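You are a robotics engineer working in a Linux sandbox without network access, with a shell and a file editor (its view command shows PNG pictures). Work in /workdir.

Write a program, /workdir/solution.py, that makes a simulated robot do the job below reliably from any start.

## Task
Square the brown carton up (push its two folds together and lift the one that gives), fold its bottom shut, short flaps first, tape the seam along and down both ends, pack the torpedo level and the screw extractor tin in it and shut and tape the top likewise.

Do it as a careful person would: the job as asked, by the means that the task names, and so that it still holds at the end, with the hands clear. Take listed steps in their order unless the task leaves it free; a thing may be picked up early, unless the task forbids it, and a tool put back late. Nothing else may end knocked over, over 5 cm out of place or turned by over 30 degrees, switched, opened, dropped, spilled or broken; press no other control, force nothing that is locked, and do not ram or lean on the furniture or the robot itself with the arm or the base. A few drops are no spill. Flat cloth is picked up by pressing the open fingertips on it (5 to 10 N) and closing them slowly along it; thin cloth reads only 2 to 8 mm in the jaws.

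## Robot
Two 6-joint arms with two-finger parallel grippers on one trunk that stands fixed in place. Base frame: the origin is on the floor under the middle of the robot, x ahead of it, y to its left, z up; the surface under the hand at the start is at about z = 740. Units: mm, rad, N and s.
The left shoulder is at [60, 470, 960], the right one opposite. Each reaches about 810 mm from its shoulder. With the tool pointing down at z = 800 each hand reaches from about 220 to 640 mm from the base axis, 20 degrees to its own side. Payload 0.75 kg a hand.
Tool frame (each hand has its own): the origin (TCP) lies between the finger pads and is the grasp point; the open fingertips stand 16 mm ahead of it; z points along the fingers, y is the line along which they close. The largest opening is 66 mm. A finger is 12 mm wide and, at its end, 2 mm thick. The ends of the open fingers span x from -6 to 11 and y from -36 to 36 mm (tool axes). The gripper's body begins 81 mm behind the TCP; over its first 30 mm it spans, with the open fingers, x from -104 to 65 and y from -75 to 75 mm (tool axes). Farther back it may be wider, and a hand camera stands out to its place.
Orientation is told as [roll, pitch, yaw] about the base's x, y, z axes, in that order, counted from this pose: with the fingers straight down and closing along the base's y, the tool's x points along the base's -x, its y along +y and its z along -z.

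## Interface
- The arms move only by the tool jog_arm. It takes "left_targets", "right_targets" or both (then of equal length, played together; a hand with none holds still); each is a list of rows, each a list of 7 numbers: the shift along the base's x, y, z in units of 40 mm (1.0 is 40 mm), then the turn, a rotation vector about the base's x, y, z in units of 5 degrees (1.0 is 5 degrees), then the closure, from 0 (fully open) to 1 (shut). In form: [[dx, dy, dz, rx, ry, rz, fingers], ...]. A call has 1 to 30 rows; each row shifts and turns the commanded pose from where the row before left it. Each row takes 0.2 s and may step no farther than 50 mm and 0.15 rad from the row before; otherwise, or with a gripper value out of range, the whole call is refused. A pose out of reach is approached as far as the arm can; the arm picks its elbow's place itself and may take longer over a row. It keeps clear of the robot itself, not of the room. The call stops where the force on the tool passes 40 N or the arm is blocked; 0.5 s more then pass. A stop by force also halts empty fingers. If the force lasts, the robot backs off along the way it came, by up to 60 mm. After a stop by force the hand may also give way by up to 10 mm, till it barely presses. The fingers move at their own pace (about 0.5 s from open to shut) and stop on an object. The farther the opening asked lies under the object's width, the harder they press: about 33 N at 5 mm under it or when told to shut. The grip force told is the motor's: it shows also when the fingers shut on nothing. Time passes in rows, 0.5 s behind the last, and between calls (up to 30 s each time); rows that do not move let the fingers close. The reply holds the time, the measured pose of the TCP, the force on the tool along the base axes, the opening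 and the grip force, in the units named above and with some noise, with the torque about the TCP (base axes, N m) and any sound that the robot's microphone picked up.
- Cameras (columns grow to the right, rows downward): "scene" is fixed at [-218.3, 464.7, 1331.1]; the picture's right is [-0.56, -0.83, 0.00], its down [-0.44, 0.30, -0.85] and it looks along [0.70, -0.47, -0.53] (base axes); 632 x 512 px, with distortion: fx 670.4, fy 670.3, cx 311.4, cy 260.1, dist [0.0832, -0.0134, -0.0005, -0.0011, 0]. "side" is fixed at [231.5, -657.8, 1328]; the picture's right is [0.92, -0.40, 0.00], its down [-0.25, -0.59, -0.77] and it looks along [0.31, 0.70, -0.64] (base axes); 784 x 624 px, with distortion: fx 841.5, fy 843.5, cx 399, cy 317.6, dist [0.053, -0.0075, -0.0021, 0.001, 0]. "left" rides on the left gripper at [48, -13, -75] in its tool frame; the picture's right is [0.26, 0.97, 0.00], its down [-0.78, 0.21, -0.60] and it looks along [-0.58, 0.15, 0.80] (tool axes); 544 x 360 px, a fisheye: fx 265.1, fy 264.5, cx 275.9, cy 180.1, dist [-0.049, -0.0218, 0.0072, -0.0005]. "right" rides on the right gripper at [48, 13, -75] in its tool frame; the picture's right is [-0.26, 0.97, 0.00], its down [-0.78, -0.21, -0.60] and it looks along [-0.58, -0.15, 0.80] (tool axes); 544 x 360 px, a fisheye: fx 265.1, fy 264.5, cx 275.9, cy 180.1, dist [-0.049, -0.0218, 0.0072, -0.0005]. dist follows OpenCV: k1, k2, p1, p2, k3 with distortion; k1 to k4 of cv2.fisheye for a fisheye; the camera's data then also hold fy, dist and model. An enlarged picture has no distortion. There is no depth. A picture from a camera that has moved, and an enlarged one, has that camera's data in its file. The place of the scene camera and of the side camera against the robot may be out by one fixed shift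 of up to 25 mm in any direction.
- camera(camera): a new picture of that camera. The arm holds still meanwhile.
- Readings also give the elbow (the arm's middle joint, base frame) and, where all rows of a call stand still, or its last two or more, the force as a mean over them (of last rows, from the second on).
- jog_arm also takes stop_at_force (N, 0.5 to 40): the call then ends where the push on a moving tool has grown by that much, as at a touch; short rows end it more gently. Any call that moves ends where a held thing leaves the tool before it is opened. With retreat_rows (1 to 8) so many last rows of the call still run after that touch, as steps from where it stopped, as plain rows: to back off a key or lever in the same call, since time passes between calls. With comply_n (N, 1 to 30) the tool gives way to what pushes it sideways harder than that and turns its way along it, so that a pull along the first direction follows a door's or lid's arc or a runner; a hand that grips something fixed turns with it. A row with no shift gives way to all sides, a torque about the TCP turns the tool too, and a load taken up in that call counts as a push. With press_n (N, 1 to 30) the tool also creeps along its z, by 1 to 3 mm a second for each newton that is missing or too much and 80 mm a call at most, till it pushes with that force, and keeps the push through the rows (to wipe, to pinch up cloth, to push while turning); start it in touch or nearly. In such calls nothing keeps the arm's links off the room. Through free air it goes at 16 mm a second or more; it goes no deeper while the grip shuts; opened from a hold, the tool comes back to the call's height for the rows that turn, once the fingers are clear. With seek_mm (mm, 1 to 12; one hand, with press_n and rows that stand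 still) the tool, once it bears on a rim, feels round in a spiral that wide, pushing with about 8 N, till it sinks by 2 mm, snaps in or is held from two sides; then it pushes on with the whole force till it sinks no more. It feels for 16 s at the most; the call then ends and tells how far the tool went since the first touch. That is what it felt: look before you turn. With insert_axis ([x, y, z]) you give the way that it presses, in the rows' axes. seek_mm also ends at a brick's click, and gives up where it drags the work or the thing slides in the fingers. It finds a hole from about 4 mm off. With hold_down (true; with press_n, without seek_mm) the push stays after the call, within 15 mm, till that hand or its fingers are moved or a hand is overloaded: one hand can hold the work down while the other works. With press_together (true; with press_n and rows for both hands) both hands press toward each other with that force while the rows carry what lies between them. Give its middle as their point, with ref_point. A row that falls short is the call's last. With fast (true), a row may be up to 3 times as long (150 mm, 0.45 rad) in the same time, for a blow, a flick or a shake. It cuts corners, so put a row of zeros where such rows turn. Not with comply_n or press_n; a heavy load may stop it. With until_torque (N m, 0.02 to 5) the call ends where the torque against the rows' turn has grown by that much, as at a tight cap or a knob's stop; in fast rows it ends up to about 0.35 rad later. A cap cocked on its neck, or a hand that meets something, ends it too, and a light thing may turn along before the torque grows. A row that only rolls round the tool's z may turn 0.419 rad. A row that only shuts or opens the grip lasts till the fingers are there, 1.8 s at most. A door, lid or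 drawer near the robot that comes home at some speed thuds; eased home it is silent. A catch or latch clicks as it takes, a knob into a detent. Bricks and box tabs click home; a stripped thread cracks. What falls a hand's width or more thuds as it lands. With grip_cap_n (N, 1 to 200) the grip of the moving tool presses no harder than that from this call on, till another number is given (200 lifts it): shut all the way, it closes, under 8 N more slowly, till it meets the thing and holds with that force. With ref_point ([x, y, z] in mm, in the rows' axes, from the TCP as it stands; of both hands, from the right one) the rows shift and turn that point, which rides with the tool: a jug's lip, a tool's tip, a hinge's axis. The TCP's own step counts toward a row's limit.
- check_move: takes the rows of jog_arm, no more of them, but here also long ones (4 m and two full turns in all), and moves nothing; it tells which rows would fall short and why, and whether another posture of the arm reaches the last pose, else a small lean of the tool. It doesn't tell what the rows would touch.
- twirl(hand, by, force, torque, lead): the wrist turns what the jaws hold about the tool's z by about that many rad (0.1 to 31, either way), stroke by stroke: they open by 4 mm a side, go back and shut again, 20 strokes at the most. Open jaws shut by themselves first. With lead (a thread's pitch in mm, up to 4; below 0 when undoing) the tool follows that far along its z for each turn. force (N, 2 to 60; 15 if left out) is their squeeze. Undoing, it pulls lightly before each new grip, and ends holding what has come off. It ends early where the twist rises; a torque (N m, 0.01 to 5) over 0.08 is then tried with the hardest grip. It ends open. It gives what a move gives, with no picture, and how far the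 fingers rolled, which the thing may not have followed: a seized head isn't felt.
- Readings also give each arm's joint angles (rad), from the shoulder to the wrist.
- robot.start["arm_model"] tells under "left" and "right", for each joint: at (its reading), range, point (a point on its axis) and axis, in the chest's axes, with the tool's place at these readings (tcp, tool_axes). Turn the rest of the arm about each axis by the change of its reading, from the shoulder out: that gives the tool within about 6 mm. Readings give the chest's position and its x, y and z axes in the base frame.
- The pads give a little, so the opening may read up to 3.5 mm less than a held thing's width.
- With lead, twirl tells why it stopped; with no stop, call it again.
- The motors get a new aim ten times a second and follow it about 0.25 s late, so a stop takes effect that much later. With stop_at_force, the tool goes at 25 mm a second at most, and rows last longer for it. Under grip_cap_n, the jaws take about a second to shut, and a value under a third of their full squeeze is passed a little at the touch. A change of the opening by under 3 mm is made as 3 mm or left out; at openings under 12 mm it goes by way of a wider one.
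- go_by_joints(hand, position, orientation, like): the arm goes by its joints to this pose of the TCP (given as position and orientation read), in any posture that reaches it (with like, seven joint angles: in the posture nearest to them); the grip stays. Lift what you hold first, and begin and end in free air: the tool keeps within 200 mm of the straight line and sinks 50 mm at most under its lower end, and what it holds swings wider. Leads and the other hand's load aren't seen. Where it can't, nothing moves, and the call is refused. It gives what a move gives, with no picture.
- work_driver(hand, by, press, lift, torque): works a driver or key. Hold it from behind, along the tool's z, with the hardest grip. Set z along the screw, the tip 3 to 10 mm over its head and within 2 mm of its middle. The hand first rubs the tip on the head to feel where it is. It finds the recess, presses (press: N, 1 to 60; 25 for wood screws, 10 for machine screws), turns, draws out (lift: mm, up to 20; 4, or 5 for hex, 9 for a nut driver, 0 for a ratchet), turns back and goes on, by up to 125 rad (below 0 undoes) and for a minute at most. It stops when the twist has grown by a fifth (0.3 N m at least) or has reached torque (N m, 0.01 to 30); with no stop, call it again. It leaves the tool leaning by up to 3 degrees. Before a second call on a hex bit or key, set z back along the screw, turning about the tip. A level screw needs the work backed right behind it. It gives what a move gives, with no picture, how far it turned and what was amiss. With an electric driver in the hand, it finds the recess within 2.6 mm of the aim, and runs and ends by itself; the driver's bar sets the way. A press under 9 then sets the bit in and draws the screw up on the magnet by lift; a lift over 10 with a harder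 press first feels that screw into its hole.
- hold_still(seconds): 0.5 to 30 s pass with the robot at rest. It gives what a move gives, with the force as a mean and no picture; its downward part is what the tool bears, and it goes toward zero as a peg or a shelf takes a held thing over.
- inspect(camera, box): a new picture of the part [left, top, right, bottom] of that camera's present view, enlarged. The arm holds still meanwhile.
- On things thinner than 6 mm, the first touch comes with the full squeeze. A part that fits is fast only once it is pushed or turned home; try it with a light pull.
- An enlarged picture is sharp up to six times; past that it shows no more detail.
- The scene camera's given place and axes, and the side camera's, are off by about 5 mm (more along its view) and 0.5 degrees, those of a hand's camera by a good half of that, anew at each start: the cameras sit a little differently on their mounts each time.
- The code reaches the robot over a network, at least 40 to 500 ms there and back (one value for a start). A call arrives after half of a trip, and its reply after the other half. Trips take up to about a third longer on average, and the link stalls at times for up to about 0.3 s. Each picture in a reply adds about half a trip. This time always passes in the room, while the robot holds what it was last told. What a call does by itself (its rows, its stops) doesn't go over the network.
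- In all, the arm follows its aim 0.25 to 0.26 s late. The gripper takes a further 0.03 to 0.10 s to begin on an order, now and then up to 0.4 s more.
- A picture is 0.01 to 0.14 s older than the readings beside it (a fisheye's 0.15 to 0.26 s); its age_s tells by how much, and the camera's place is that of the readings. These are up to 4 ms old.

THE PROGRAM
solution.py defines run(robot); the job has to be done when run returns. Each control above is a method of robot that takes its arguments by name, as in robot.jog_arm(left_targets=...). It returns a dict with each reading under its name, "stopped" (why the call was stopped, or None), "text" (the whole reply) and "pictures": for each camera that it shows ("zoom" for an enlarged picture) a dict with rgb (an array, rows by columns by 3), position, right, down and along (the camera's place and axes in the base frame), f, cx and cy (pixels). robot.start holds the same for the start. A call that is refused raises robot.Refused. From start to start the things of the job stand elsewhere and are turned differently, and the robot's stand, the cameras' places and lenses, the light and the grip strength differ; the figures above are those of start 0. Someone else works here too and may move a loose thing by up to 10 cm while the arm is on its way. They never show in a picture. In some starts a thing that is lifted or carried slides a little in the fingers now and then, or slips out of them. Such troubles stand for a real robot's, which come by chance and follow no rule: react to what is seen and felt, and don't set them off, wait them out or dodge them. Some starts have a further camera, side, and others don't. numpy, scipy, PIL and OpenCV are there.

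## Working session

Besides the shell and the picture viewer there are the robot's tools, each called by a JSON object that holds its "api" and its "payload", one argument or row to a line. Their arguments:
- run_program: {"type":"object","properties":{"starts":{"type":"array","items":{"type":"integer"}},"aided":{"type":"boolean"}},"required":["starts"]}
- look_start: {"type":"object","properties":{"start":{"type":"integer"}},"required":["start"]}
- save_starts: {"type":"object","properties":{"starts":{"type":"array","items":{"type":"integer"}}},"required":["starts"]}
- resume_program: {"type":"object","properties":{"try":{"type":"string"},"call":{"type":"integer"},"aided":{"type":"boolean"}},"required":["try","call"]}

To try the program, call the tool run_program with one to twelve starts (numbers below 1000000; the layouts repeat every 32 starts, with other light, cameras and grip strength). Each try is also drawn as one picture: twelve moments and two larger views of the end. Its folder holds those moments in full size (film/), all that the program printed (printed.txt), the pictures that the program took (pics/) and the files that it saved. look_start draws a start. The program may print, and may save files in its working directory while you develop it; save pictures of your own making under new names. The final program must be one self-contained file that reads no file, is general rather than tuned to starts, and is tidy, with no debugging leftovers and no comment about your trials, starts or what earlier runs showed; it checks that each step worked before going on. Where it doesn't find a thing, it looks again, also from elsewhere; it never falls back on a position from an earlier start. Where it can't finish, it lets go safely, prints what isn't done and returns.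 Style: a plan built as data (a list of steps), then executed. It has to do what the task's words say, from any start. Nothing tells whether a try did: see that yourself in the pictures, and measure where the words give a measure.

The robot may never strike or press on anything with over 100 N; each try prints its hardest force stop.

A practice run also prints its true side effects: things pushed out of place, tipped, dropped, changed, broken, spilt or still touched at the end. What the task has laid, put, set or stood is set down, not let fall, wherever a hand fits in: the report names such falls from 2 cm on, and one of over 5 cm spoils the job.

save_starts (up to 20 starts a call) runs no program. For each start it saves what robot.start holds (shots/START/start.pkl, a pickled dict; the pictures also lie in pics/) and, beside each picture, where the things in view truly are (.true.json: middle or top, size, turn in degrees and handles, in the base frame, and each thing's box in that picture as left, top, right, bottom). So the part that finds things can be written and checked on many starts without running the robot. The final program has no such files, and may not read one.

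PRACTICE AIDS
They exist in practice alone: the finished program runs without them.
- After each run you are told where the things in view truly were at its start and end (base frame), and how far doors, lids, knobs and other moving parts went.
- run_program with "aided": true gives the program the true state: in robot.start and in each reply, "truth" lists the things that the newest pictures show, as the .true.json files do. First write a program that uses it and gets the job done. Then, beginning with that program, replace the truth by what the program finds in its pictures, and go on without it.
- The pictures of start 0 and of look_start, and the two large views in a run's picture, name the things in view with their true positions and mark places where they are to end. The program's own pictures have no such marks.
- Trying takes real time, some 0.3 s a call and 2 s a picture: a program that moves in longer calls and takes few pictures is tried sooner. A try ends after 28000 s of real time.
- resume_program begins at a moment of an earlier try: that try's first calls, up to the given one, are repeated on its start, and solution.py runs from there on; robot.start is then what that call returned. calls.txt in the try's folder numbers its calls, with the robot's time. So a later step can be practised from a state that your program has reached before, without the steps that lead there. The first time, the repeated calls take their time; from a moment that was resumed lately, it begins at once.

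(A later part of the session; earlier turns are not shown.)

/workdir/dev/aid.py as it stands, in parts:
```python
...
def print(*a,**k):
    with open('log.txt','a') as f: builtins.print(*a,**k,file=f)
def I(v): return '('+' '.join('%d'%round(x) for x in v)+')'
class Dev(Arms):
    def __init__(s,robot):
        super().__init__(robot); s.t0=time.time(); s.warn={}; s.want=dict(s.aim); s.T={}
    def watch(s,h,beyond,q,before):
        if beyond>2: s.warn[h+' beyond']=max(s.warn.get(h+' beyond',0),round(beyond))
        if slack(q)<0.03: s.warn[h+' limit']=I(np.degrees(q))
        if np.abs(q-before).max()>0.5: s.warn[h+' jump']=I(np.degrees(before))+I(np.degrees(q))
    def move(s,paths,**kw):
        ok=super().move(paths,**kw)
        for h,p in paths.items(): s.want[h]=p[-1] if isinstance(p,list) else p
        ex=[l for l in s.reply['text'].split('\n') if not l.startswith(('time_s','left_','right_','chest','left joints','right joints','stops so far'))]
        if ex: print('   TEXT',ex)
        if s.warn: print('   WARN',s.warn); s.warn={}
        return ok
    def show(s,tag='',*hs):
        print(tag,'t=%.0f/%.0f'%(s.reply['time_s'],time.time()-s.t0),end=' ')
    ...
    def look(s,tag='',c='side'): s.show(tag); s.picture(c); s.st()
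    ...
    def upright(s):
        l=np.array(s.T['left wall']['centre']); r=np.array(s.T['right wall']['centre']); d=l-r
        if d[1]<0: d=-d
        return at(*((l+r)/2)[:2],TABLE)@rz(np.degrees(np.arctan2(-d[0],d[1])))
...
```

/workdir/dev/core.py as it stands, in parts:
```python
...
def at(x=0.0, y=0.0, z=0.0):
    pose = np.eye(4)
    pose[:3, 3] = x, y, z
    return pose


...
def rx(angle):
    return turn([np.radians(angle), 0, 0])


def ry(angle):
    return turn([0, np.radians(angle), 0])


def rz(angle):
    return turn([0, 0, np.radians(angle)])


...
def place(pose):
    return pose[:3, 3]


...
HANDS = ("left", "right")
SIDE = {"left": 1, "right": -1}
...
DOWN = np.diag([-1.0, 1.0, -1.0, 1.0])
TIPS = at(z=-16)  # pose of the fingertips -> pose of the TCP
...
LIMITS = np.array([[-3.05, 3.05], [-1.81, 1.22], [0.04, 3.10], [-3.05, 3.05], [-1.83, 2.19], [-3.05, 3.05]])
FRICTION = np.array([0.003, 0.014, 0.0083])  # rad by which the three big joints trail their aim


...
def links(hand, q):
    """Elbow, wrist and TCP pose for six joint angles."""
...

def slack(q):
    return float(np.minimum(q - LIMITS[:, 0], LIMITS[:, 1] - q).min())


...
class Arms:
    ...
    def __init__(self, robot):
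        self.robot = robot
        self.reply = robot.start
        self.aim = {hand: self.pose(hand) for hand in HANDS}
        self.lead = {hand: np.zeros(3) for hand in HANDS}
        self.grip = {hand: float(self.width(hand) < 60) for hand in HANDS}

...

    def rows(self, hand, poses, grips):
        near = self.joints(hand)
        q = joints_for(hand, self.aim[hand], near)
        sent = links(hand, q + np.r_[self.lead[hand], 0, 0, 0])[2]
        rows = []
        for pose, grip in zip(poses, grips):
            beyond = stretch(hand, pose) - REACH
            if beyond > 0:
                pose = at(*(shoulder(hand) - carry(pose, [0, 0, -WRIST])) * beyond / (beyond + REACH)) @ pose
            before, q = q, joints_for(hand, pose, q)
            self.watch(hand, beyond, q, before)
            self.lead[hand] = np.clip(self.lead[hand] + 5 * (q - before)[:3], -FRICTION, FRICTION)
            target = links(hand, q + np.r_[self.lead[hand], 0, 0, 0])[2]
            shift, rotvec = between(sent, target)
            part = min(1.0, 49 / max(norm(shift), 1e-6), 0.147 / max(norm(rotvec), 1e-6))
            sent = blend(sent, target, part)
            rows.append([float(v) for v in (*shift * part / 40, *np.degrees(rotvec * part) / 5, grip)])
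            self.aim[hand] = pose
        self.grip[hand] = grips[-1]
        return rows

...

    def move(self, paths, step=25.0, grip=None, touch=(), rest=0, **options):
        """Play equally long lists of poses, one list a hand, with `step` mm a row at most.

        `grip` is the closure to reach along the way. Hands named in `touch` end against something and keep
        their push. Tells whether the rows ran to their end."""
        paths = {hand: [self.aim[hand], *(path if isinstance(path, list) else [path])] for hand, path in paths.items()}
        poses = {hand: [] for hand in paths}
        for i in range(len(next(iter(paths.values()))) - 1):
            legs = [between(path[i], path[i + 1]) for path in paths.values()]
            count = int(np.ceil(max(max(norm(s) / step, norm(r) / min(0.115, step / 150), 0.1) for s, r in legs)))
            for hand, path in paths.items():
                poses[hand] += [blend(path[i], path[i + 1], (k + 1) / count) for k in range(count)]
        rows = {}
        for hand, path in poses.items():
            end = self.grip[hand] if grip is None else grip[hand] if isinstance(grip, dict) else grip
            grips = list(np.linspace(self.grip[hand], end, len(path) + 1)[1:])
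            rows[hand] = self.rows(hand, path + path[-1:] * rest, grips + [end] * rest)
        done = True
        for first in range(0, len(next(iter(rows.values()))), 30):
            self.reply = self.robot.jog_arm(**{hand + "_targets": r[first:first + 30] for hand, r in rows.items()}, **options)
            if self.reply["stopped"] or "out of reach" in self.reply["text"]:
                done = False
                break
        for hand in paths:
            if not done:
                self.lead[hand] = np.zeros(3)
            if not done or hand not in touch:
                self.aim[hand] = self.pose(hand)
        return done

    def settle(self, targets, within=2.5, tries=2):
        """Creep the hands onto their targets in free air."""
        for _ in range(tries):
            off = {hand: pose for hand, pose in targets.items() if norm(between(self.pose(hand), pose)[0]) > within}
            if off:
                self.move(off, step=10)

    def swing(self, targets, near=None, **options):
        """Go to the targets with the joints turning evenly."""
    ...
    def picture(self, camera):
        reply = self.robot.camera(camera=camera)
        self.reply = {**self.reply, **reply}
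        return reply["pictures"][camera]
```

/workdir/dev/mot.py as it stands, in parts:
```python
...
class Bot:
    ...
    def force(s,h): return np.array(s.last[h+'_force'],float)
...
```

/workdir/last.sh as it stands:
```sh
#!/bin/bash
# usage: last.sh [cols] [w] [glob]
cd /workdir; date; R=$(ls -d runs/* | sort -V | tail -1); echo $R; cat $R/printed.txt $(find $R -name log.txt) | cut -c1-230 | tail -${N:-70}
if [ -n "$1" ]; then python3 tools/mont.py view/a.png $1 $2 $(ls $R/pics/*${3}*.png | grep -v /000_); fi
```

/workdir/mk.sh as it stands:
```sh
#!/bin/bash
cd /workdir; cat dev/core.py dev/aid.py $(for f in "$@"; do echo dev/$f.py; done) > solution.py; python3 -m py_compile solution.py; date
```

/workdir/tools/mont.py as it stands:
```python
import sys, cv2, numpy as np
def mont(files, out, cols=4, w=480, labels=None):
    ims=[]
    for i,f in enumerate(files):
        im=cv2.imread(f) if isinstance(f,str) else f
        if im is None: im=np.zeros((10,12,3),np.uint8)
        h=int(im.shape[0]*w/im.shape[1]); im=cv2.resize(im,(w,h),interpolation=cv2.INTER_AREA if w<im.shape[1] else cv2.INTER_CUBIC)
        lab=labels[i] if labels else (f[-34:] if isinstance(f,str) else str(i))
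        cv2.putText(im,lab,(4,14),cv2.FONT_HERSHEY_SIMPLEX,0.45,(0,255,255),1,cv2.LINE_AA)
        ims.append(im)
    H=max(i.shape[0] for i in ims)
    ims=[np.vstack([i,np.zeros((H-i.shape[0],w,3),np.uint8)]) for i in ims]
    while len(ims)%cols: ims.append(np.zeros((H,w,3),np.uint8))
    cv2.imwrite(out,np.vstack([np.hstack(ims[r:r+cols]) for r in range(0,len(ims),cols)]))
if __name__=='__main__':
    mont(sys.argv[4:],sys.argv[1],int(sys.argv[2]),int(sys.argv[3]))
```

```bash
cd /workdir; python3 - <<'EOF'
s=open('dev/core.py').read()
s=s.replace('''FRICTION = np.array([0.003, 0.014, 0.0083])  # rad by which the three big joints trail their aim
''','''FRICTION = np.array([0.003, 0.014, 0.0083, 0, 0, 0])  # rad by which each joint trails its aim
STIFFNESS = np.array([120e3, 110e3, 185e3, 90e3, 90e3, 90e3])  # N mm / rad
''')
s=s.replace('''def slack(q):''','''def give(hand, q, force):
    """How far the joints' aims have to lie ahead for the hand to push with this force."""
    if not np.any(force):
        return np.zeros(6)
    tcp = place(links(hand, q)[2])
    return np.array([(place(links(hand, q + nudge)[2]) - tcp) @ force / 1e-4 for nudge in np.eye(6) * 1e-4]) / STIFFNESS


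def slack(q):''')
s=s.replace('''        self.lead = {hand: np.zeros(3) for hand in HANDS}
''','''        self.lead = {hand: np.zeros(6) for hand in HANDS}
        self.push = {hand: np.zeros(3) for hand in HANDS}
''')
s=s.replace("def rows(self, hand, poses, grips):","def rows(self, hand, poses, grips, pushes):")
s=s.replace("sent = links(hand, q + np.r_[self.lead[hand], 0, 0, 0])[2]","sent = links(hand, q + self.lead[hand] + give(hand, q, self.push[hand]))[2]")
s=s.replace("for pose, grip in zip(poses, grips):","for pose, grip, push in zip(poses, grips, pushes):")
s=s.replace("5 * (q - before)[:3]","5 * (q - before)")
s=s.replace("target = links(hand, q + np.r_[self.lead[hand], 0, 0, 0])[2]","target = links(hand, q + self.lead[hand] + give(hand, q, push))[2]")
s=s.replace("        self.grip[hand] = grips[-1]\n","        self.grip[hand], self.push[hand] = grips[-1], pushes[-1]\n")
s=s.replace("def move(self, paths, step=25.0, grip=None, touch=(), rest=0, **options):","def move(self, paths, step=25.0, grip=None, push=None, touch=(), rest=0, **options):")
s=s.replace('''            grips = list(np.linspace(self.grip[hand], end, len(path) + 1)[1:])
            rows[hand] = self.rows(hand, path + path[-1:] * rest, grips + [end] * rest)''','''            force = np.asarray((push or {}).get(hand, np.zeros(3)), float)
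            grips = list(np.linspace(self.grip[hand], end, len(path) + 1)[1:]) + [end] * rest
            path = path + path[-1:] * rest
            pushes = [self.push[hand] + (force - self.push[hand]) * min(1, (k + 1) / min(4, len(path))) for k in range(len(path))]
            rows[hand] = self.rows(hand, path, grips, pushes)''')
s=s.replace('''                self.lead[hand] = np.zeros(3)
            if not done or hand not in touch:''','''                self.lead[hand], self.push[hand] = np.zeros(6), np.zeros(3)
            if not done or not (hand in touch or self.push[hand].any()):''')
open('dev/core.py','w').write(s)
EOF
cat > dev/x2.py <<'EOF'
LEVEL=rx(-90)@rz(-90)@DOWN
def endf(U,h): return U@rz(0 if h=='left' else 180)
def fork(b,U,zh,ci=44,rho=30,beta=22,skew=0):
    def P(h,s,hh,w=66): return endf(U,h)@at(-85+ci+skew,122-s,zh+hh)@rx(beta)@ry(rho)@LEVEL@at(0,-w/2,-16)
    def both(L,**kw): return b.move({h:[P(h,*l) for l in L] for h in HANDS},**kw)
    b.swing({h:P(h,-35,50) for h in HANDS},grip=0); b.settle({h:P(h,-35,50) for h in HANDS}); b.look('before')
    both([(0,50),(25,43),(35,28)],step=10,touch=HANDS); b.look('half')
    dn={h:[0,0,-6] for h in HANDS}
    both([(35,0)],step=8,push=dn,rest=2); b.look('pinned'); b.picture('left'); b.picture('right')
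    for w in (48,38,28):
        both([(35,0,w)],step=3,push=dn,grip=1-w/66,rest=2); b.look('w%d'%w)
    both([(35,4,45)],step=3,grip=1-45/66,touch=HANDS)
    both([(-35,4+28,45)],step=10); b.look('out')
def run(robot):
    b=Dev(robot); b.picture('side'); U=b.upright()
    fork(b,U,183)
EOF
./mk.sh x2; tail -3 runs/025_start19/calls.txt
```

```text
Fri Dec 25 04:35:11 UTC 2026
51 102.5 s jog_arm
52 104.4 s jog_arm
53 104.6 s camera
```

{"api": "resume_program", "payload": {
  "try": "025_start19",
  "call": 53,
  "aided": true
}}

```text
start 19: the program ran to its end; ended at 130 s after 20 calls; force stops 0; side effects: none; picture: runs/026_start19/film.png
truly, at the start (base frame, mm): brown carton middle [356.0, -142.0, 742.0], turned -91.0 degrees; torpedo level middle [343.0, 150.0, 759.0], turned -143.0 degrees; brown carton inside top [311.0, -141.0, 828.0], turned -91.0 degrees; screw extractor tin middle [520.0, 143.0, 755.0], turned -100.0 degrees; brown carton left wall middle [357.0, -106.0, 749.0], turned to 2.0 degrees (shut 90.0, open 0.0); brown carton left bottom flap middle [267.0, -105.0, 749.0], turned to 0.0 degrees (shut 90.0, open 0.0); brown carton front bottom flap middle [262.0, -140.0, 742.0], turned to 0.0 degrees (shut 90.0, open 0.0); brown carton left top flap middle [447.0, -108.0, 749.0], turned to 0.0 degrees (shut 90.0, open 0.0); brown carton front top flap middle [450.0, -143.0, 742.0], turned to 0.0 degrees (shut 90.0, open 0.0); brown carton back wall middle [353.0, -311.0, 752.0], turned to 178.0 degrees (shut 90.0, open 0.0); brown carton back bottom flap middle [259.0, -310.0, 752.0], turned to 0.0 degrees (shut 90.0, open 0.0); brown carton back top flap middle [447.0, -313.0, 752.0], turned to 0.0 degrees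 (shut 90.0, open 0.0); brown carton right wall middle [352.0, -347.0, 745.0], turned to 2.0 degrees (shut 90.0, open 0.0); brown carton right bottom flap middle [263.0, -345.0, 745.0], turned to -0.0 degrees (shut 90.0, open 0.0); brown carton right top flap middle [442.0, -348.0, 745.0], turned to -0.0 degrees (shut 90.0, open 0.0)
truly, at the end (base frame, mm): brown carton middle [325.0, -54.0, 876.0], turned -83.0 degrees; torpedo level middle [300.0, 372.0, 759.0], turned -149.0 degrees; screw extractor tin middle [521.0, 143.0, 755.0], turned -100.0 degrees; brown carton left bottom flap middle [393.0, 88.0, 966.0], turned to 1.4 degrees (shut 90.0, open 0.0); brown carton right bottom flap middle [424.0, -151.0, 966.0], turned to 1.4 degrees (shut 90.0, open 0.0); brown carton left wall middle [393.0, 89.0, 876.0], turned to 97.9 degrees (shut 90.0, open 0.0); brown carton right wall middle [424.0, -152.0, 876.0], turned to 97.9 degrees (shut 90.0, open 0.0); brown carton back bottom flap middle [493.0, -9.0, 970.0], turned to -0.9 degrees (shut 90.0, open 0.0); brown carton left top flap middle [393.0, 89.0, 787.0], turned to -0.0 degrees (shut 90.0, open 0.0); brown carton front bottom flap middle [324.0, -54.0, 970.0], turned to -1.3 degrees (shut 90.0, open 0.0); brown carton right top flap middle [424.0, -152.0, 787.0], turned to -0.0 degrees (shut 90.0, open 0.0); brown carton back wall middle [492.0, -9.0, 876.0], turned to 82.1 degrees (shut 90.0, open 0.0); leaflet middle [717.0, -166.0, 873.0], turned -95.0 degrees; brown carton front top flap middle [325.0, -54.0, 783.0], turned to 0.3 degrees (shut 90.0, open 0.0); brown carton back top flap middle [492.0, -9.0, 783.0], turned to 0.4 degrees (shut 90.0, open 0.0); red tape gun middle [518.0, -537.0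, 769.0], turned -8.0 degrees
truly, parts that move: brown carton left wall turns from 90 (shut) to 0 (open) degrees: 2 at the start, 2 to 124.9 on the way, 97.9 at the end; brown carton left bottom flap turns from 90 (shut) to 0 (open) degrees: 0 at the start, 0 to 3.2 on the way, 1.4 at the end; brown carton front bottom flap turns from 90 (shut) to 0 (open) degrees: 0 at the start, -1.4 to 0.4 on the way, -1.3 at the end; brown carton left top flap turns from 90 (shut) to 0 (open) degrees: 0 at the start, 0 to 0 on the way, -0 at the end; brown carton front top flap turns from 90 (shut) to 0 (open) degrees: 0 at the start, 0 to 0.4 on the way, 0.3 at the end; brown carton back wall turns from 90 (shut) to 0 (open) degrees: 178 at the start, 55.1 to 178 on the way, 82.1 at the end; brown carton back bottom flap turns from 90 (shut) to 0 (open) degrees: 0 at the start, -0.9 to 0 on the way, -0.9 at the end; brown carton back top flap turns from 90 (shut) to 0 (open) degrees: 0 at the start, 0 to 2.4 on the way, 0.4 at the end
```

```bash
cd /workdir; ./last.sh 4 400
```

```text
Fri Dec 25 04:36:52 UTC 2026
runs/026_start19
before t=115/8 | l (335 136 995) e (-1 1 0) (1 -1 0) F (2 0 5) w 66.1 | r (492 -188 994) e (-1 -1 0) (0 0 0) F (4 0 4) w 66.1 
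   carton (328 -22 876) yaw -86.0 tilt 90 wall 83.3 bottom LRFB 0 0 0 0 top LRFB 0 0 0 1
half t=118/12 | l (340 65 971) e (0 0 -2) (0 0 0) F (-9 8 2) w 65.8 | r (493 -121 972) e (3 -3 0) (0 -1 0) F (-7 -6 2) w 65.8 
   carton (346 -82 876) yaw -88.0 tilt 90 wall 124.2 bottom LRFB 3 4 -1 -1 top LRFB 0 0 0 1
pinned t=120/15 | l (337 68 925) e (-3 3 -19) (2 1 0) F (2 0 5) w 66.1 | r (488 -122 924) e (-2 -4 -20) (-1 1 0) F (5 -1 5) w 66.1 
   carton (340 -77 876) yaw -90.0 tilt 90 wall 123.5 bottom LRFB 2 1 -1 -1 top LRFB 0 0 0 0
w48 t=122/22 | l (346 72 920) e (-1 4 -20) (2 1 1) F (-10 6 3) w 48.2 | r (480 -124 914) e (-2 -4 -26) (-2 2 0) F (16 4 -5) w 48.4 
   carton (339 -77 876) yaw -90.0 tilt 90 wall 123.4 bottom LRFB 2 1 -1 -1 top LRFB 0 0 0 0
w38 t=124/25 | l (350 72 919) e (-2 4 -19) (2 1 0) F (-10 6 4) w 38.4 | r (476 -125 913) e (-2 -4 -25) (-2 2 0) F (16 4 -5) w 38.4 
   carton (338 -77 876) yaw -90.0 tilt 90 wall 123.1 bottom LRFB 2 1 -1 -1 top LRFB 0 0 0 0
w28 t=126/28 | l (354 74 916) e (-2 4 -20) (2 1 0) F (-10 6 2) w 27.7 | r (472 -127 911) e (-2 -4 -24) (-2 2 0) F (16 3 -4) w 28.3 
   carton (338 -77 876) yaw -90.0 tilt 90 wall 122.9 bottom LRFB 1 1 -1 -1 top LRFB 0 0 0 0
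out t=130/34 | l (346 137 970) e (2 0 -1) (0 0 1) F (10 -6 -5) w 45.4 | r (488 -189 968) e (3 1 -4) (0 0 0) F (15 4 -4) w 45.1 
   carton (325 -54 876) yaw -83.0 tilt 90 wall 97.9 bottom LRFB 1 1 -1 -1 top LRFB 0 0 0 0
```

View /workdir/view/a.png

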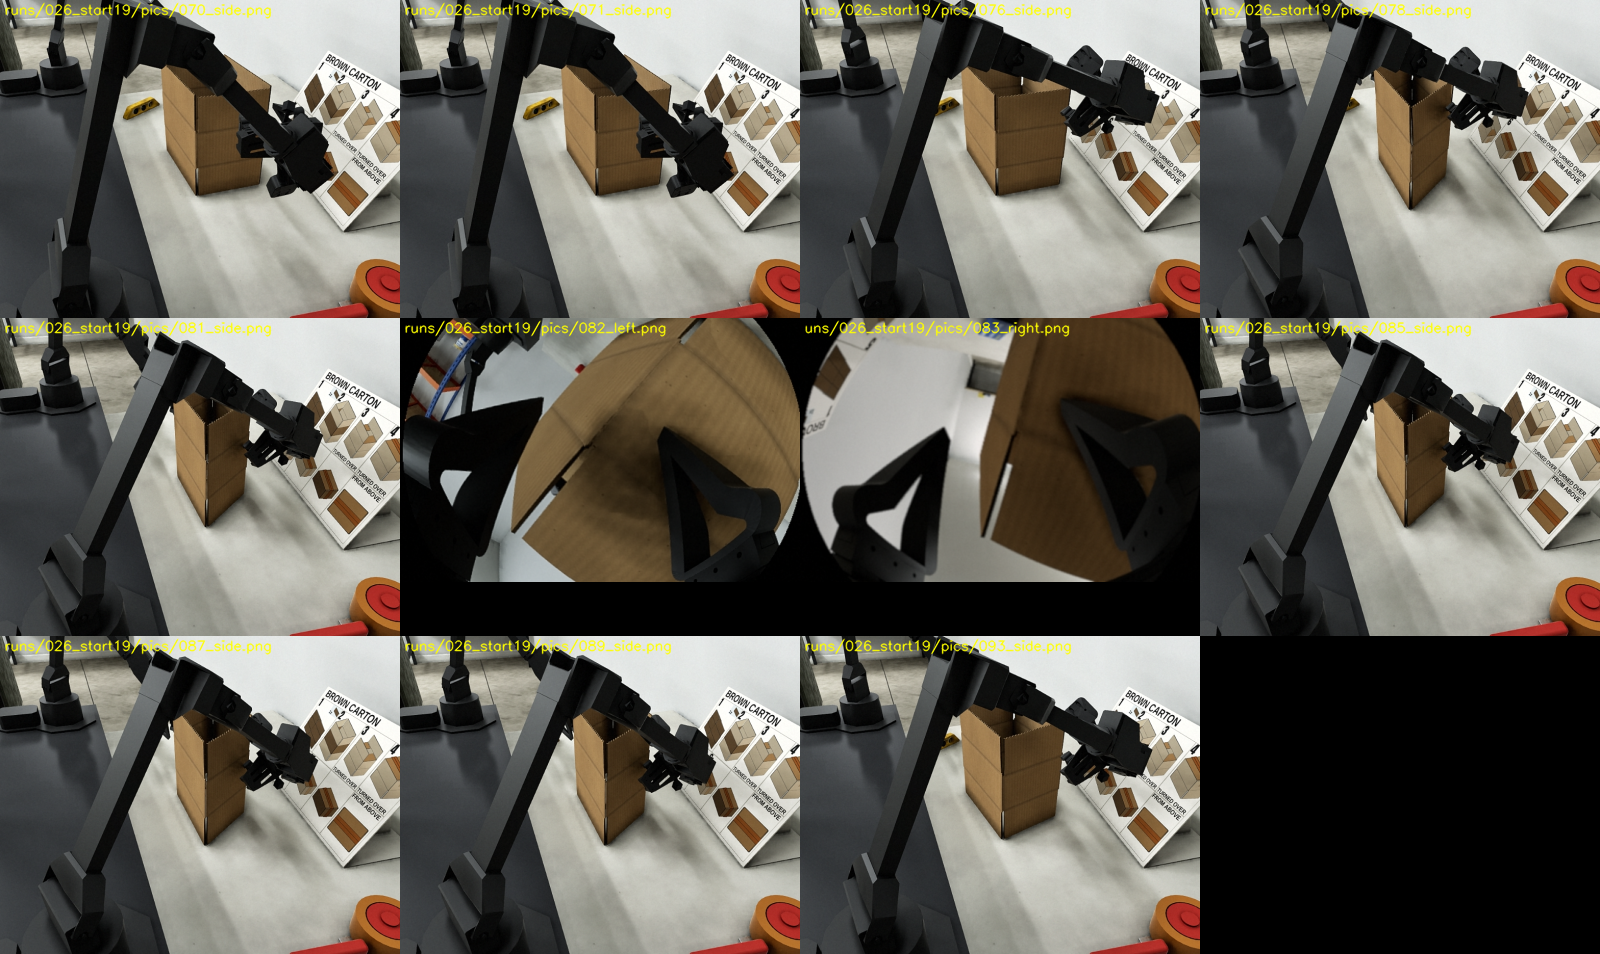

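```bash
cd /workdir; cat > dev/x2.py <<'EOF'
LEVEL=rx(-90)@rz(-90)@DOWN
def endf(U,h): return U@rz(0 if h=='left' else 180)
def shorts(b,U,zh,beta=35):
    def P(h,s,hh): return endf(U,h)@at(0,122-s,zh+hh)@rx(beta)@LEVEL@TIPS
    def both(L,**kw): return b.move({h:[P(h,*l) for l in L] for h in HANDS},**kw)
    b.swing({h:P(h,-30,65) for h in HANDS},grip=0); b.settle({h:P(h,-30,65) for h in HANDS})
    both([(-8,65),(15,64),(35,55),(52,36)],step=10,touch=HANDS); b.look('half')
    both([(58,15),(58,-5),(52,-25)],step=10,touch=HANDS,rest=2); b.look('down')
    both([(55,20),(30,60),(-35,60)],step=15); b.look('out')
def fork(b,U,zh,ci=44,rho=30,beta=22,skew=0):
    def P(h,s,hh,w=66): return endf(U,h)@at(-85+ci+skew,122-s,zh+hh)@rx(beta)@ry(rho)@LEVEL@at(0,-w/2,-16)
    def both(L,**kw): return b.move({h:[P(h,*l) for l in L] for h in HANDS},**kw)
    b.move({h:P(h,-30,50) for h in HANDS},grip=0); b.settle({h:P(h,-30,50) for h in HANDS})
    both([(35,48)],step=10,touch=HANDS); b.look('half')
    dn={h:[0,0,-5] for h in HANDS}
    both([(35,0)],step=8,push=dn,rest=2); b.look('pinned'); b.picture('left'); b.picture('right')
    for w in (48,38,28):
        both([(35,0,w)],step=3,push=dn,grip=1-w/66,rest=2); b.look('w%d'%w)
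    both([(35,4,45)],step=3,grip=1-45/66,touch=HANDS)
    both([(-35,4+28,45)],step=10); b.look('out')
def run(robot):
    b=Dev(robot); b.picture('side'); U=b.upright()
    shorts(b,U,183); U=b.upright()
    fork(b,U,183)
EOF
./mk.sh x2
```

```text
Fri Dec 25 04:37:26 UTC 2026
```

{"api": "resume_program", "payload": {
  "try": "025_start19",
  "call": 53,
  "aided": true
}}

```text
start 19: the program ran to its end; ended at 138 s after 27 calls; force stops 0; side effects: pa carton is still touched; pa carton left bottom is still touched; pa carton right bottom is still touched; pa carton front bottom is still touched; picture: runs/027_start19/film.png
truly, at the start (base frame, mm): brown carton middle [356.0, -142.0, 742.0], turned -91.0 degrees; torpedo level middle [343.0, 150.0, 759.0], turned -143.0 degrees; brown carton inside top [311.0, -141.0, 828.0], turned -91.0 degrees; screw extractor tin middle [520.0, 143.0, 755.0], turned -100.0 degrees; brown carton left wall middle [357.0, -106.0, 749.0], turned to 2.0 degrees (shut 90.0, open 0.0); brown carton left bottom flap middle [267.0, -105.0, 749.0], turned to 0.0 degrees (shut 90.0, open 0.0); brown carton front bottom flap middle [262.0, -140.0, 742.0], turned to 0.0 degrees (shut 90.0, open 0.0); brown carton left top flap middle [447.0, -108.0, 749.0], turned to 0.0 degrees (shut 90.0, open 0.0); brown carton front top flap middle [450.0, -143.0, 742.0], turned to 0.0 degrees (shut 90.0, open 0.0); brown carton back wall middle [353.0, -311.0, 752.0], turned to 178.0 degrees (shut 90.0, open 0.0); brown carton back bottom flap middle [259.0, -310.0, 752.0], turned to 0.0 degrees (shut 90.0, open 0.0); brown carton back top flap middle [447.0, -313.0, 752.0], turned to 0.0 degrees (shut 90.0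, open 0.0); brown carton right wall middle [352.0, -347.0, 745.0], turned to 2.0 degrees (shut 90.0, open 0.0); brown carton right bottom flap middle [263.0, -345.0, 745.0], turned to -0.0 degrees (shut 90.0, open 0.0); brown carton right top flap middle [442.0, -348.0, 745.0], turned to -0.0 degrees (shut 90.0, open 0.0)
truly, at the end (base frame, mm): brown carton middle [331.0, -86.0, 876.0], turned 11.0 degrees; torpedo level middle [300.0, 372.0, 759.0], turned -149.0 degrees; brown carton inside top [315.0, -1.0, 921.0], turned 11.0 degrees; screw extractor tin middle [520.0, 143.0, 755.0], turned -100.0 degrees; brown carton left bottom flap middle [266.0, -40.0, 966.0], turned to 1.7 degrees (shut 90.0, open 0.0); brown carton right bottom flap middle [503.0, 2.0, 966.0], turned to 1.4 degrees (shut 90.0, open 0.0); brown carton back bottom flap middle [438.0, 50.0, 970.0], turned to -1.1 degrees (shut 90.0, open 0.0); brown carton front bottom flap middle [331.0, -87.0, 970.0], turned to -1.0 degrees (shut 90.0, open 0.0); brown carton right wall middle [504.0, 2.0, 876.0], turned to 40.1 degrees (shut 90.0, open 0.0); brown carton left wall middle [265.0, -39.0, 876.0], turned to 40.1 degrees (shut 90.0, open 0.0); brown carton back wall middle [438.0, 49.0, 876.0], turned to 139.9 degrees (shut 90.0, open 0.0); brown carton right top flap middle [504.0, 2.0, 787.0], turned to -0.0 degrees (shut 90.0, open 0.0); brown carton front top flap middle [331.0, -86.0, 783.0], turned to 0.3 degrees (shut 90.0, open 0.0); brown carton left top flap middle [265.0, -39.0, 787.0], turned to 0.0 degrees (shut 90.0, open 0.0); brown carton back top flap middle [438.0, 49.0, 783.0], turned to -0.1 degrees (shut 90.0, open 0.0); leaflet middle [717.0, -166.0, 873.0], turned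 -95.0 degrees
truly, parts that move: brown carton left wall turns from 90 (shut) to 0 (open) degrees: 2 at the start, 2 to 83.3 on the way, 40.1 at the end; brown carton left bottom flap turns from 90 (shut) to 0 (open) degrees: 0 at the start, 0 to 3.4 on the way, 1.7 at the end; brown carton front bottom flap turns from 90 (shut) to 0 (open) degrees: 0 at the start, -1.2 to 0.4 on the way, -1 at the end; brown carton left top flap turns from 90 (shut) to 0 (open) degrees: 0 at the start, 0 to 0 on the way, 0 at the end; brown carton front top flap turns from 90 (shut) to 0 (open) degrees: 0 at the start, -0.1 to 0.4 on the way, 0.3 at the end; brown carton back wall turns from 90 (shut) to 0 (open) degrees: 178 at the start, 96.7 to 178 on the way, 139.9 at the end; brown carton back bottom flap turns from 90 (shut) to 0 (open) degrees: 0 at the start, -1.9 to 0 on the way, -1.1 at the end; brown carton back top flap turns from 90 (shut) to 0 (open) degrees: 0 at the start, -0.5 to 0.6 on the way, -0.1 at the end
```

```bash
cd /workdir; ./last.sh 4 400
```

```text
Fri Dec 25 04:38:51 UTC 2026
runs/027_start19
half t=116/10 | l (410 55 977) e (0 -1 8) (-1 0 1) F (-10 11 6) w 66.1 | r (423 -113 971) e (3 -4 3) (0 0 -1) F (-8 -9 2) w 65.8 
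   carton (299 -37 876) yaw -36.0 tilt 90 wall 38.6 bottom LRFB 3 4 -1 -2 top LRFB 0 0 0 0
down t=119/15 | l (409 58 907) e (-1 2 0) (-1 0 0) F (2 -3 5) w 66.1 | r (417 -110 908) e (-3 -1 0) (0 0 0) F (3 0 6) w 66.1 
   carton (309 -65 876) yaw -23.0 tilt 90 wall 43.6 bottom LRFB 1 1 -1 -1 top LRFB 0 0 0 0
out t=123/21 | l (407 143 991) e (2 0 -1) (0 0 1) F (10 -7 -2) w 66.1 | r (427 -195 992) e (2 2 0) (0 0 -1) F (13 6 -2) w 66.1 
   carton (330 -92 876) yaw -16.0 tilt 90 wall 58.1 bottom LRFB 1 1 -1 -1 top LRFB 0 0 0 0
   TEXT ['left hand out of reach, approached as far as the arm can: row 6 (row 6: joint 4 at its end (1 is at the shoulder); short by 7.0 mm and 0.035 rad)']
   WARN {'left jump': '(58 2 125 7 -12 5)(64 3 124 43 -17 -23)', 'right beyond': 213, 'right limit': '(31 58 38 57 126 -145)'}
   TEXT ['left hand out of reach, approached as far as the arm can: row 1 (row 1: joint 4 at its end (1 is at the shoulder); short by 12.0 mm and 0.052 rad)']
   WARN {'left jump': '(56 1 125 174 11 -166)(59 2 125 19 -12 -7)', 'right beyond': 213, 'right limit': '(31 58 38 57 126 -145)'}
   TEXT ['left hand out of reach, approached as far as the arm can: row 1 (row 1: joint 4 at its end (1 is at the shoulder); short by 12.0 mm and 0.052 rad)']
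   WARN {'left jump': '(56 1 125 176 11 -167)(59 2 125 20 -12 -8)', 'right beyond': 213, 'right limit': '(31 58 38 57 126 -145)'}
   TEXT ['left hand out of reach, approached as far as the arm can: row 1 (row 1: joint 4 at its end (1 is at the shoulder); short by 11.0 mm and 0.052 rad)']
   WARN {'left jump': '(56 1 125 175 11 -167)(59 2 124 21 -12 -8)', 'right beyond': 170}
half t=128/27 | l (328 62 993) e (46 135 1) (17 -8 -49) F (-4 4 3) w 66.1 | r (477 -103 974) e (-28 -109 -18) (-14 8 -39) F (20 8 0) w 66.1 
   carton (327 -88 876) yaw -15.0 tilt 90 wall 57.4 bottom LRFB 2 3 -1 -1 top LRFB 0 0 0 0
   TEXT ['left hand out of reach, approached as far as the arm can: row 1 (row 1: joint 4 at its end (1 is at the shoulder); short by 12.0 mm and 0.035 rad)']
   WARN {'left jump': '(56 1 125 174 10 -165)(59 2 125 14 -12 -2)', 'right beyond': 165}
pinned t=129/30 | l (328 62 989) e (46 135 44) (18 -8 -48) F (-1 9 2) w 66.1 | r (469 -99 973) e (-36 -105 29) (-13 8 -37) F (6 1 4) w 66.1 
   carton (327 -91 876) yaw -9.0 tilt 90 wall 54.9 bottom LRFB 2 3 -1 -1 top LRFB 0 0 0 0
   TEXT ['left hand out of reach, approached as far as the arm can: row 2 (row 2: joint 4 at its end (1 is at the shoulder); short by 7.0 mm and 0.035 rad)']
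   WARN {'left limit': '(59 3 124 -161 13 175)', 'left jump': '(58 3 125 -168 12 -180)(59 3 124 -161 13 175)', 'right beyond': 160}
w48 t=131/36 | l (328 58 979) e (45 124 39) (17 -6 -48) F (-5 10 0) w 66.1 | r (465 -97 958) e (-40 -95 18) (-13 8 -35) F (-4 -2 3) w 66.1 
   carton (335 -89 876) yaw -2.0 tilt 90 wall 52.4 bottom LRFB 2 3 -1 -1 top LRFB 0 0 0 0
   TEXT ['left hand out of reach, approached as far as the arm can: row 2 (row 2: joint 4 at its end (1 is at the shoulder); short by 8.0 mm and 0.035 rad)']
   WARN {'left limit': '(59 5 124 -162 13 177)', 'left jump': '(58 4 124 -169 12 -177)(59 5 124 -162 13 177)', 'right beyond': 157}
w38 t=133/40 | l (329 55 971) e (46 116 33) (17 -5 -49) F (-4 9 1) w 47.9 | r (458 -95 940) e (-46 -89 2) (-14 9 -33) F (6 1 3) w 47.9 
   carton (334 -86 876) yaw 3.0 tilt 90 wall 47.2 bottom LRFB 2 3 -1 -1 top LRFB 0 0 0 0
   TEXT ['left hand out of reach, approached as far as the arm can: row 2 (row 2: joint 4 at its end (1 is at the shoulder); short by 7.0 mm and 0.035 rad)']
   WARN {'left limit': '(60 6 123 -158 14 174)', 'left jump': '(58 6 124 -170 12 -176)(59 6 124 -164 13 179)', 'right beyond': 154}
w28 t=135/44 | l (329 52 962) e (46 108 26) (17 -4 -48) F (-7 9 2) w 38.1 | r (453 -94 925) e (-51 -83 -10) (-15 9 -32) F (8 2 2) w 38.1 
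   carton (332 -83 876) yaw 5.0 tilt 90 wall 43.7 bottom LRFB 2 2 -1 -1 top LRFB 0 0 0 0
   TEXT ['left hand out of reach, approached as far as the arm can: row 2 (row 2: joint 4 at its end (1 is at the shoulder); short by 5.0 mm and 0.035 rad)']
   WARN {'left limit': '(60 8 123 -157 14 174)', 'left jump': '(59 7 123 -169 12 -176)(60 7 123 -163 13 179)', 'right beyond': 159}
   TEXT ['left hand out of reach, approached as far as the arm can: row 1 (row 1: joint 4 at its end (1 is at the shoulder); short by 13.0 mm and 0.052 rad)']
   WARN {'left jump': '(57 8 123 175 11 -162)(60 8 123 19 -13 -2)', 'right beyond': 208, 'right limit': '(30 59 38 56 126 -147)'}
out t=138/49 | l (330 45 958) e (114 89 -13) (16 -4 -49) F (-5 4 3) w 45.1 | r (441 -91 924) e (-130 -68 -47) (-14 9 -28) F (10 5 0) w 45.1 
   carton (331 -86 876) yaw 11.0 tilt 90 wall 40.1 bottom LRFB 2 1 -1 -1 top LRFB 0 0 0 0
```

View /workdir/view/a.png

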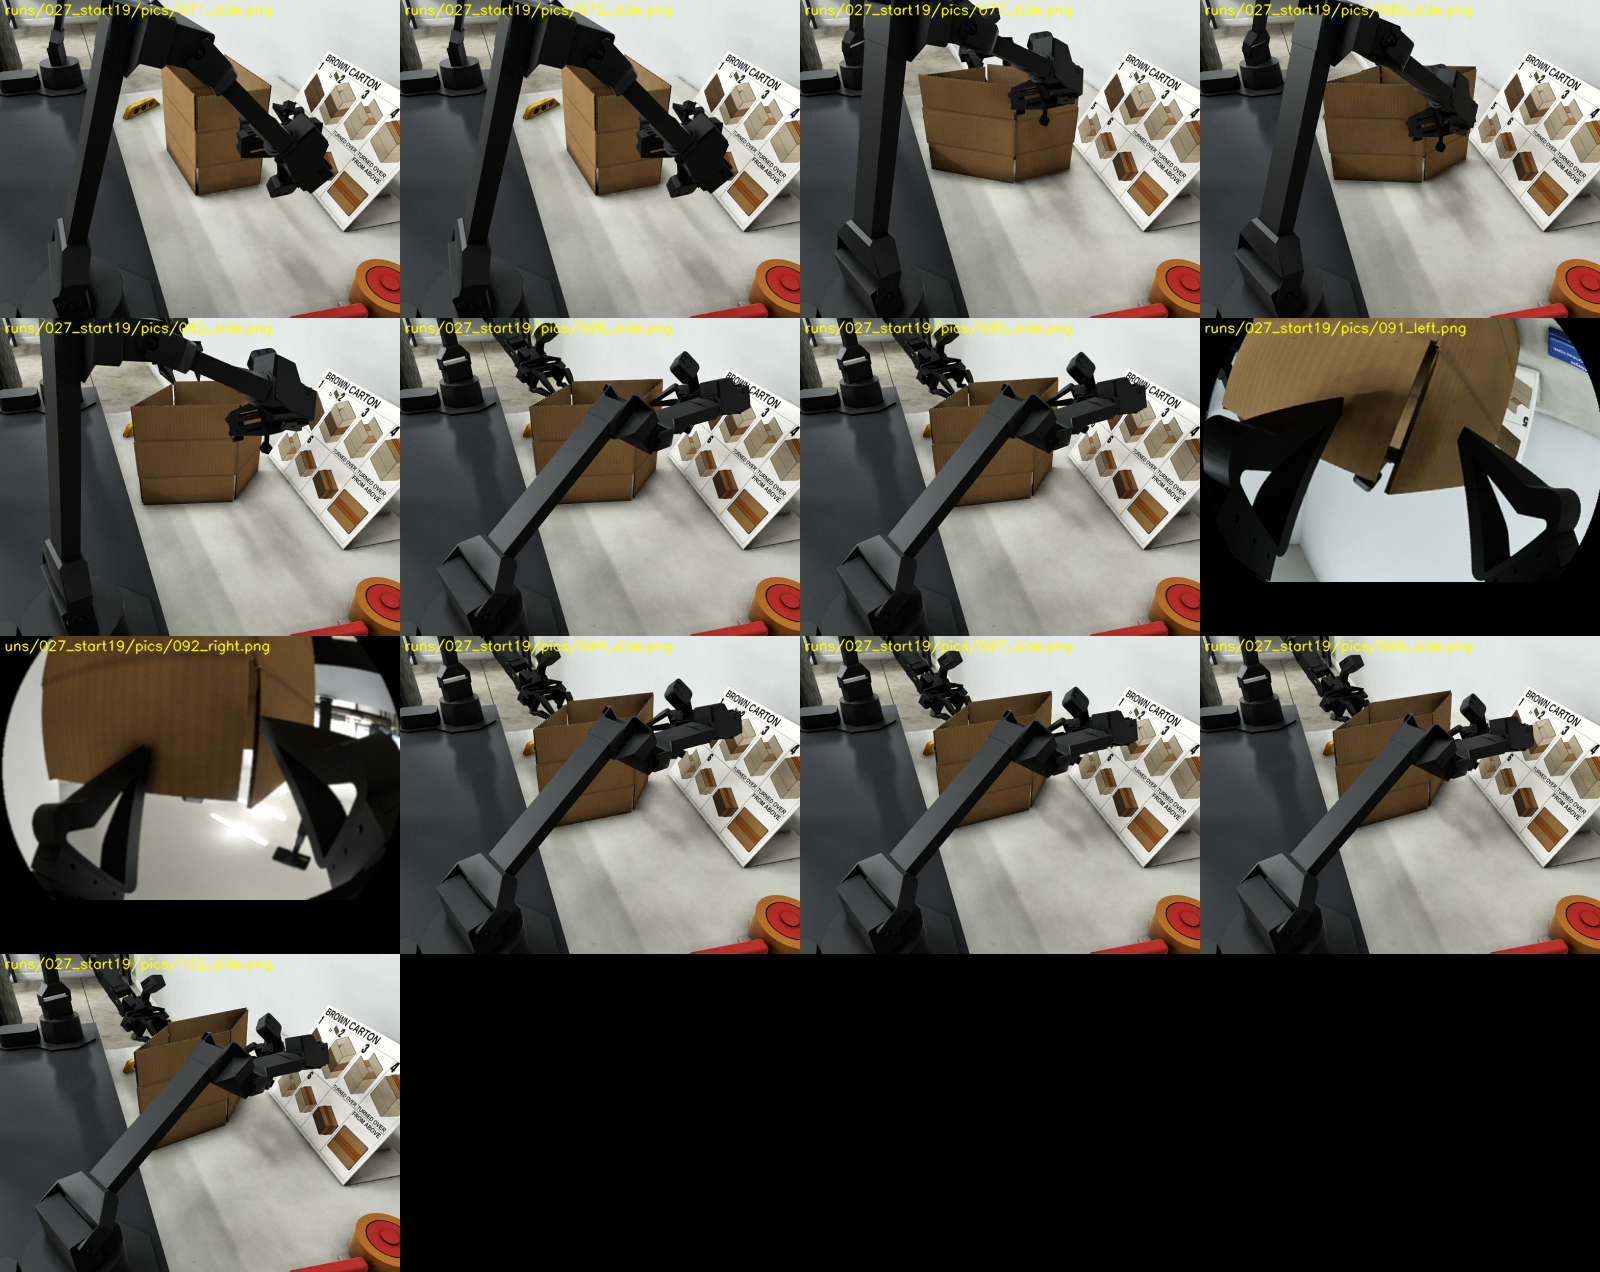

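```bash
cd /workdir; python3 - <<'EOF'
s=open('dev/aid.py').read()
s=s.replace("        return ok\n","        if not ok and s.strict: raise SystemExit\n        return ok\n").replace("class Dev(Arms):\n","class Dev(Arms):\n    strict=True\n")
s+='''    def now(s,n): return s.T[n]['now'] if n in s.T else None
    def need(s,ok):
        if not ok: print('ABORT'); raise SystemExit
def run(robot):
    try: main(Dev(robot))
    except SystemExit: pass
'''
open('dev/aid.py','w').write(s)
s=open('dev/x2.py').read()
s=s[:s.index('def run')]
s=s.replace("b.look('half')\n    both([(58","b.look('half'); b.need(b.now('right bottom flap')>25)\n    both([(58")
s+='''def flare(b,U,zh,out=28):
    def P(h,x,hh): return endf(U,h)@at(-x,5,zh+hh)@rx(45)@LEVEL@TIPS
    def both(L,**kw): return b.move({h:[P(h,*l) for l in L] for h in HANDS},**kw)
    b.swing({h:P(h,55,125) for h in HANDS},grip=1); b.look('above')
    both([(55,62),(85+out,55)],step=12,touch=HANDS); b.look('flared')
    both([(65,62),(55,130)],step=20); b.look('off')
def main(b):
    b.picture('side'); U=b.upright()
    b.move({h:at(z=90)@b.aim[h] for h in HANDS})
    flare(b,U,183); U=b.upright()
    b.move({h:at(y=SIDE[h]*150)@b.aim[h] for h in HANDS})
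    shorts(b,U,183); U=b.upright()
    fork(b,U,183)
'''
open('dev/x2.py','w').write(s)
EOF
cat > last.sh <<'EOF'
#!/bin/bash
# usage: last.sh [cols w n]   (montage of the last n pictures)
cd /workdir; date; R=$(ls -d runs/* | sort -V | tail -1); echo $R; cat $R/printed.txt $(find $R -name log.txt) | cut -c1-200 | tail -${N:-70}
if [ -n "$1" ]; then python3 tools/mont.py view/a.png $1 $2 $(ls $R/pics/*${G}*.png | grep -v /000_ | tail -${3:-8}); fi
EOF
./mk.sh x2
```

```text
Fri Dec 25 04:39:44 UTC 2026
```

{"api": "resume_program", "payload": {
  "try": "025_start19",
  "call": 53,
  "aided": true
}}

```text
start 19: the program ran to its end; ended at 128 s after 14 calls; force stops 0; side effects: pa carton back bottom is still touched; pa carton right bottom is still touched; pa carton front bottom is still touched; pa carton left bottom is still touched; picture: runs/028_start19/film.png
truly, at the start (base frame, mm): brown carton middle [356.0, -142.0, 742.0], turned -91.0 degrees; torpedo level middle [343.0, 150.0, 759.0], turned -143.0 degrees; brown carton inside top [311.0, -141.0, 828.0], turned -91.0 degrees; screw extractor tin middle [520.0, 143.0, 755.0], turned -100.0 degrees; brown carton left wall middle [357.0, -106.0, 749.0], turned to 2.0 degrees (shut 90.0, open 0.0); brown carton left bottom flap middle [267.0, -105.0, 749.0], turned to 0.0 degrees (shut 90.0, open 0.0); brown carton front bottom flap middle [262.0, -140.0, 742.0], turned to 0.0 degrees (shut 90.0, open 0.0); brown carton left top flap middle [447.0, -108.0, 749.0], turned to 0.0 degrees (shut 90.0, open 0.0); brown carton front top flap middle [450.0, -143.0, 742.0], turned to 0.0 degrees (shut 90.0, open 0.0); brown carton back wall middle [353.0, -311.0, 752.0],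 turned to 178.0 degrees (shut 90.0, open 0.0); brown carton back bottom flap middle [259.0, -310.0, 752.0], turned to 0.0 degrees (shut 90.0, open 0.0); brown carton back top flap middle [447.0, -313.0, 752.0], turned to 0.0 degrees (shut 90.0, open 0.0); brown carton right wall middle [352.0, -347.0, 745.0], turned to 2.0 degrees (shut 90.0, open 0.0); brown carton right bottom flap middle [263.0, -345.0, 745.0], turned to -0.0 degrees (shut 90.0, open 0.0); brown carton right top flap middle [442.0, -348.0, 745.0], turned to -0.0 degrees (shut 90.0, open 0.0)
truly, at the end (base frame, mm): brown carton middle [302.0, -62.0, 876.0], turned -24.0 degrees; brown carton inside top [337.0, 17.0, 921.0], turned -24.0 degrees; screw extractor tin middle [520.0, 143.0, 755.0], turned -100.0 degrees; brown carton right bottom flap middle [495.0, -85.0, 966.0], turned to 3.8 degrees (shut 90.0, open 0.0); brown carton back bottom flap middle [469.0, -9.0, 970.0], turned to -6.2 degrees (shut 90.0, open 0.0); brown carton right wall middle [495.0, -88.0, 876.0], turned to 39.2 degrees (shut 90.0, open 0.0); brown carton left bottom flap middle [275.0, 9.0, 966.0], turned to 4.2 degrees (shut 90.0, open 0.0); brown carton back wall middle [468.0, -13.0, 876.0], turned to 140.8 degrees (shut 90.0, open 0.0); brown carton front bottom flap middle [301.0, -66.0, 970.0], turned to -4.9 degrees (shut 90.0, open 0.0); brown carton left wall middle [275.0, 12.0, 876.0], turned to 39.2 degrees (shut 90.0, open 0.0); brown carton right top flap middle [495.0, -88.0, 787.0], turned to -0.0 degrees (shut 90.0, open 0.0); brown carton back top flap middle [468.0, -13.0, 783.0], turned to -0.6 degrees (shut 90.0, open 0.0); brown carton left top flap middle [275.0, 12.0, 787.0], turned to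 0.0 degrees (shut 90.0, open 0.0); brown carton front top flap middle [302.0, -62.0, 783.0], turned to 0.2 degrees (shut 90.0, open 0.0); leaflet middle [717.0, -166.0, 873.0], turned -95.0 degrees
truly, parts that move: brown carton left wall turns from 90 (shut) to 0 (open) degrees: 2 at the start, 2 to 83.3 on the way, 39.2 at the end; brown carton left bottom flap turns from 90 (shut) to 0 (open) degrees: 0 at the start, -1.5 to 4.2 on the way, 4.2 at the end; brown carton front bottom flap turns from 90 (shut) to 0 (open) degrees: 0 at the start, -18 to 0.4 on the way, -4.9 at the end; brown carton left top flap turns from 90 (shut) to 0 (open) degrees: 0 at the start, 0 to 0 on the way, 0 at the end; brown carton front top flap turns from 90 (shut) to 0 (open) degrees: 0 at the start, 0 to 0.6 on the way, 0.2 at the end; brown carton back wall turns from 90 (shut) to 0 (open) degrees: 178 at the start, 96.7 to 178 on the way, 140.8 at the end; brown carton back bottom flap turns from 90 (shut) to 0 (open) degrees: 0 at the start, -18.7 to 0 on the way, -6.2 at the end; brown carton back top flap turns from 90 (shut) to 0 (open) degrees: 0 at the start, -0.6 to 0.9 on the way, -0.6 at the end
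```

```bash
cd /workdir; ./last.sh 4 400 12
```

```text
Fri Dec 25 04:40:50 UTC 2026
runs/028_start19
above t=114/10 | l (357 -14 1057) e (-2 -1 -2) (1 0 -1) F (-10 12 -6) w 0.0 | r (470 -40 1054) e (-1 -1 -5) (-1 1 1) F (-17 -13 -6) w 0.0 
   carton (328 -22 876) yaw -86.0 tilt 90 wall 83.3 bottom LRFB 0 0 0 0 top LRFB 0 0 0 1
flared t=118/14 | l (317 -9 988) e (15 8 -1) (0 -1 2) F (18 -12 2) w 0.0 | r (516 -26 992) e (-13 10 3) (1 0 1) F (-29 -13 -1) w 0.0 
   carton (330 -21 876) yaw -67.0 tilt 90 wall 66.1 bottom LRFB -1 -1 -18 -19 top LRFB 0 0 0 1
off t=120/18 | l (360 -14 1061) e (1 0 -3) (0 0 0) F (-2 2 -7) w 0.0 | r (474 -38 1057) e (3 1 -7) (0 0 0) F (-2 -2 -7) w 0.0 
   carton (328 -29 876) yaw -74.0 tilt 90 wall 73.9 bottom LRFB -2 -2 -5 -6 top LRFB 0 0 1 0
half t=127/27 | l (393 50 976) e (1 -1 8) (-1 0 1) F (-9 10 6) w 65.8 | r (440 -112 968) e (2 -3 -1) (0 0 -1) F (5 -1 6) w 65.8 
   carton (302 -62 876) yaw -24.0 tilt 90 wall 39.2 bottom LRFB 4 4 -5 -6 top LRFB 0 0 0 -1
ABORT
```

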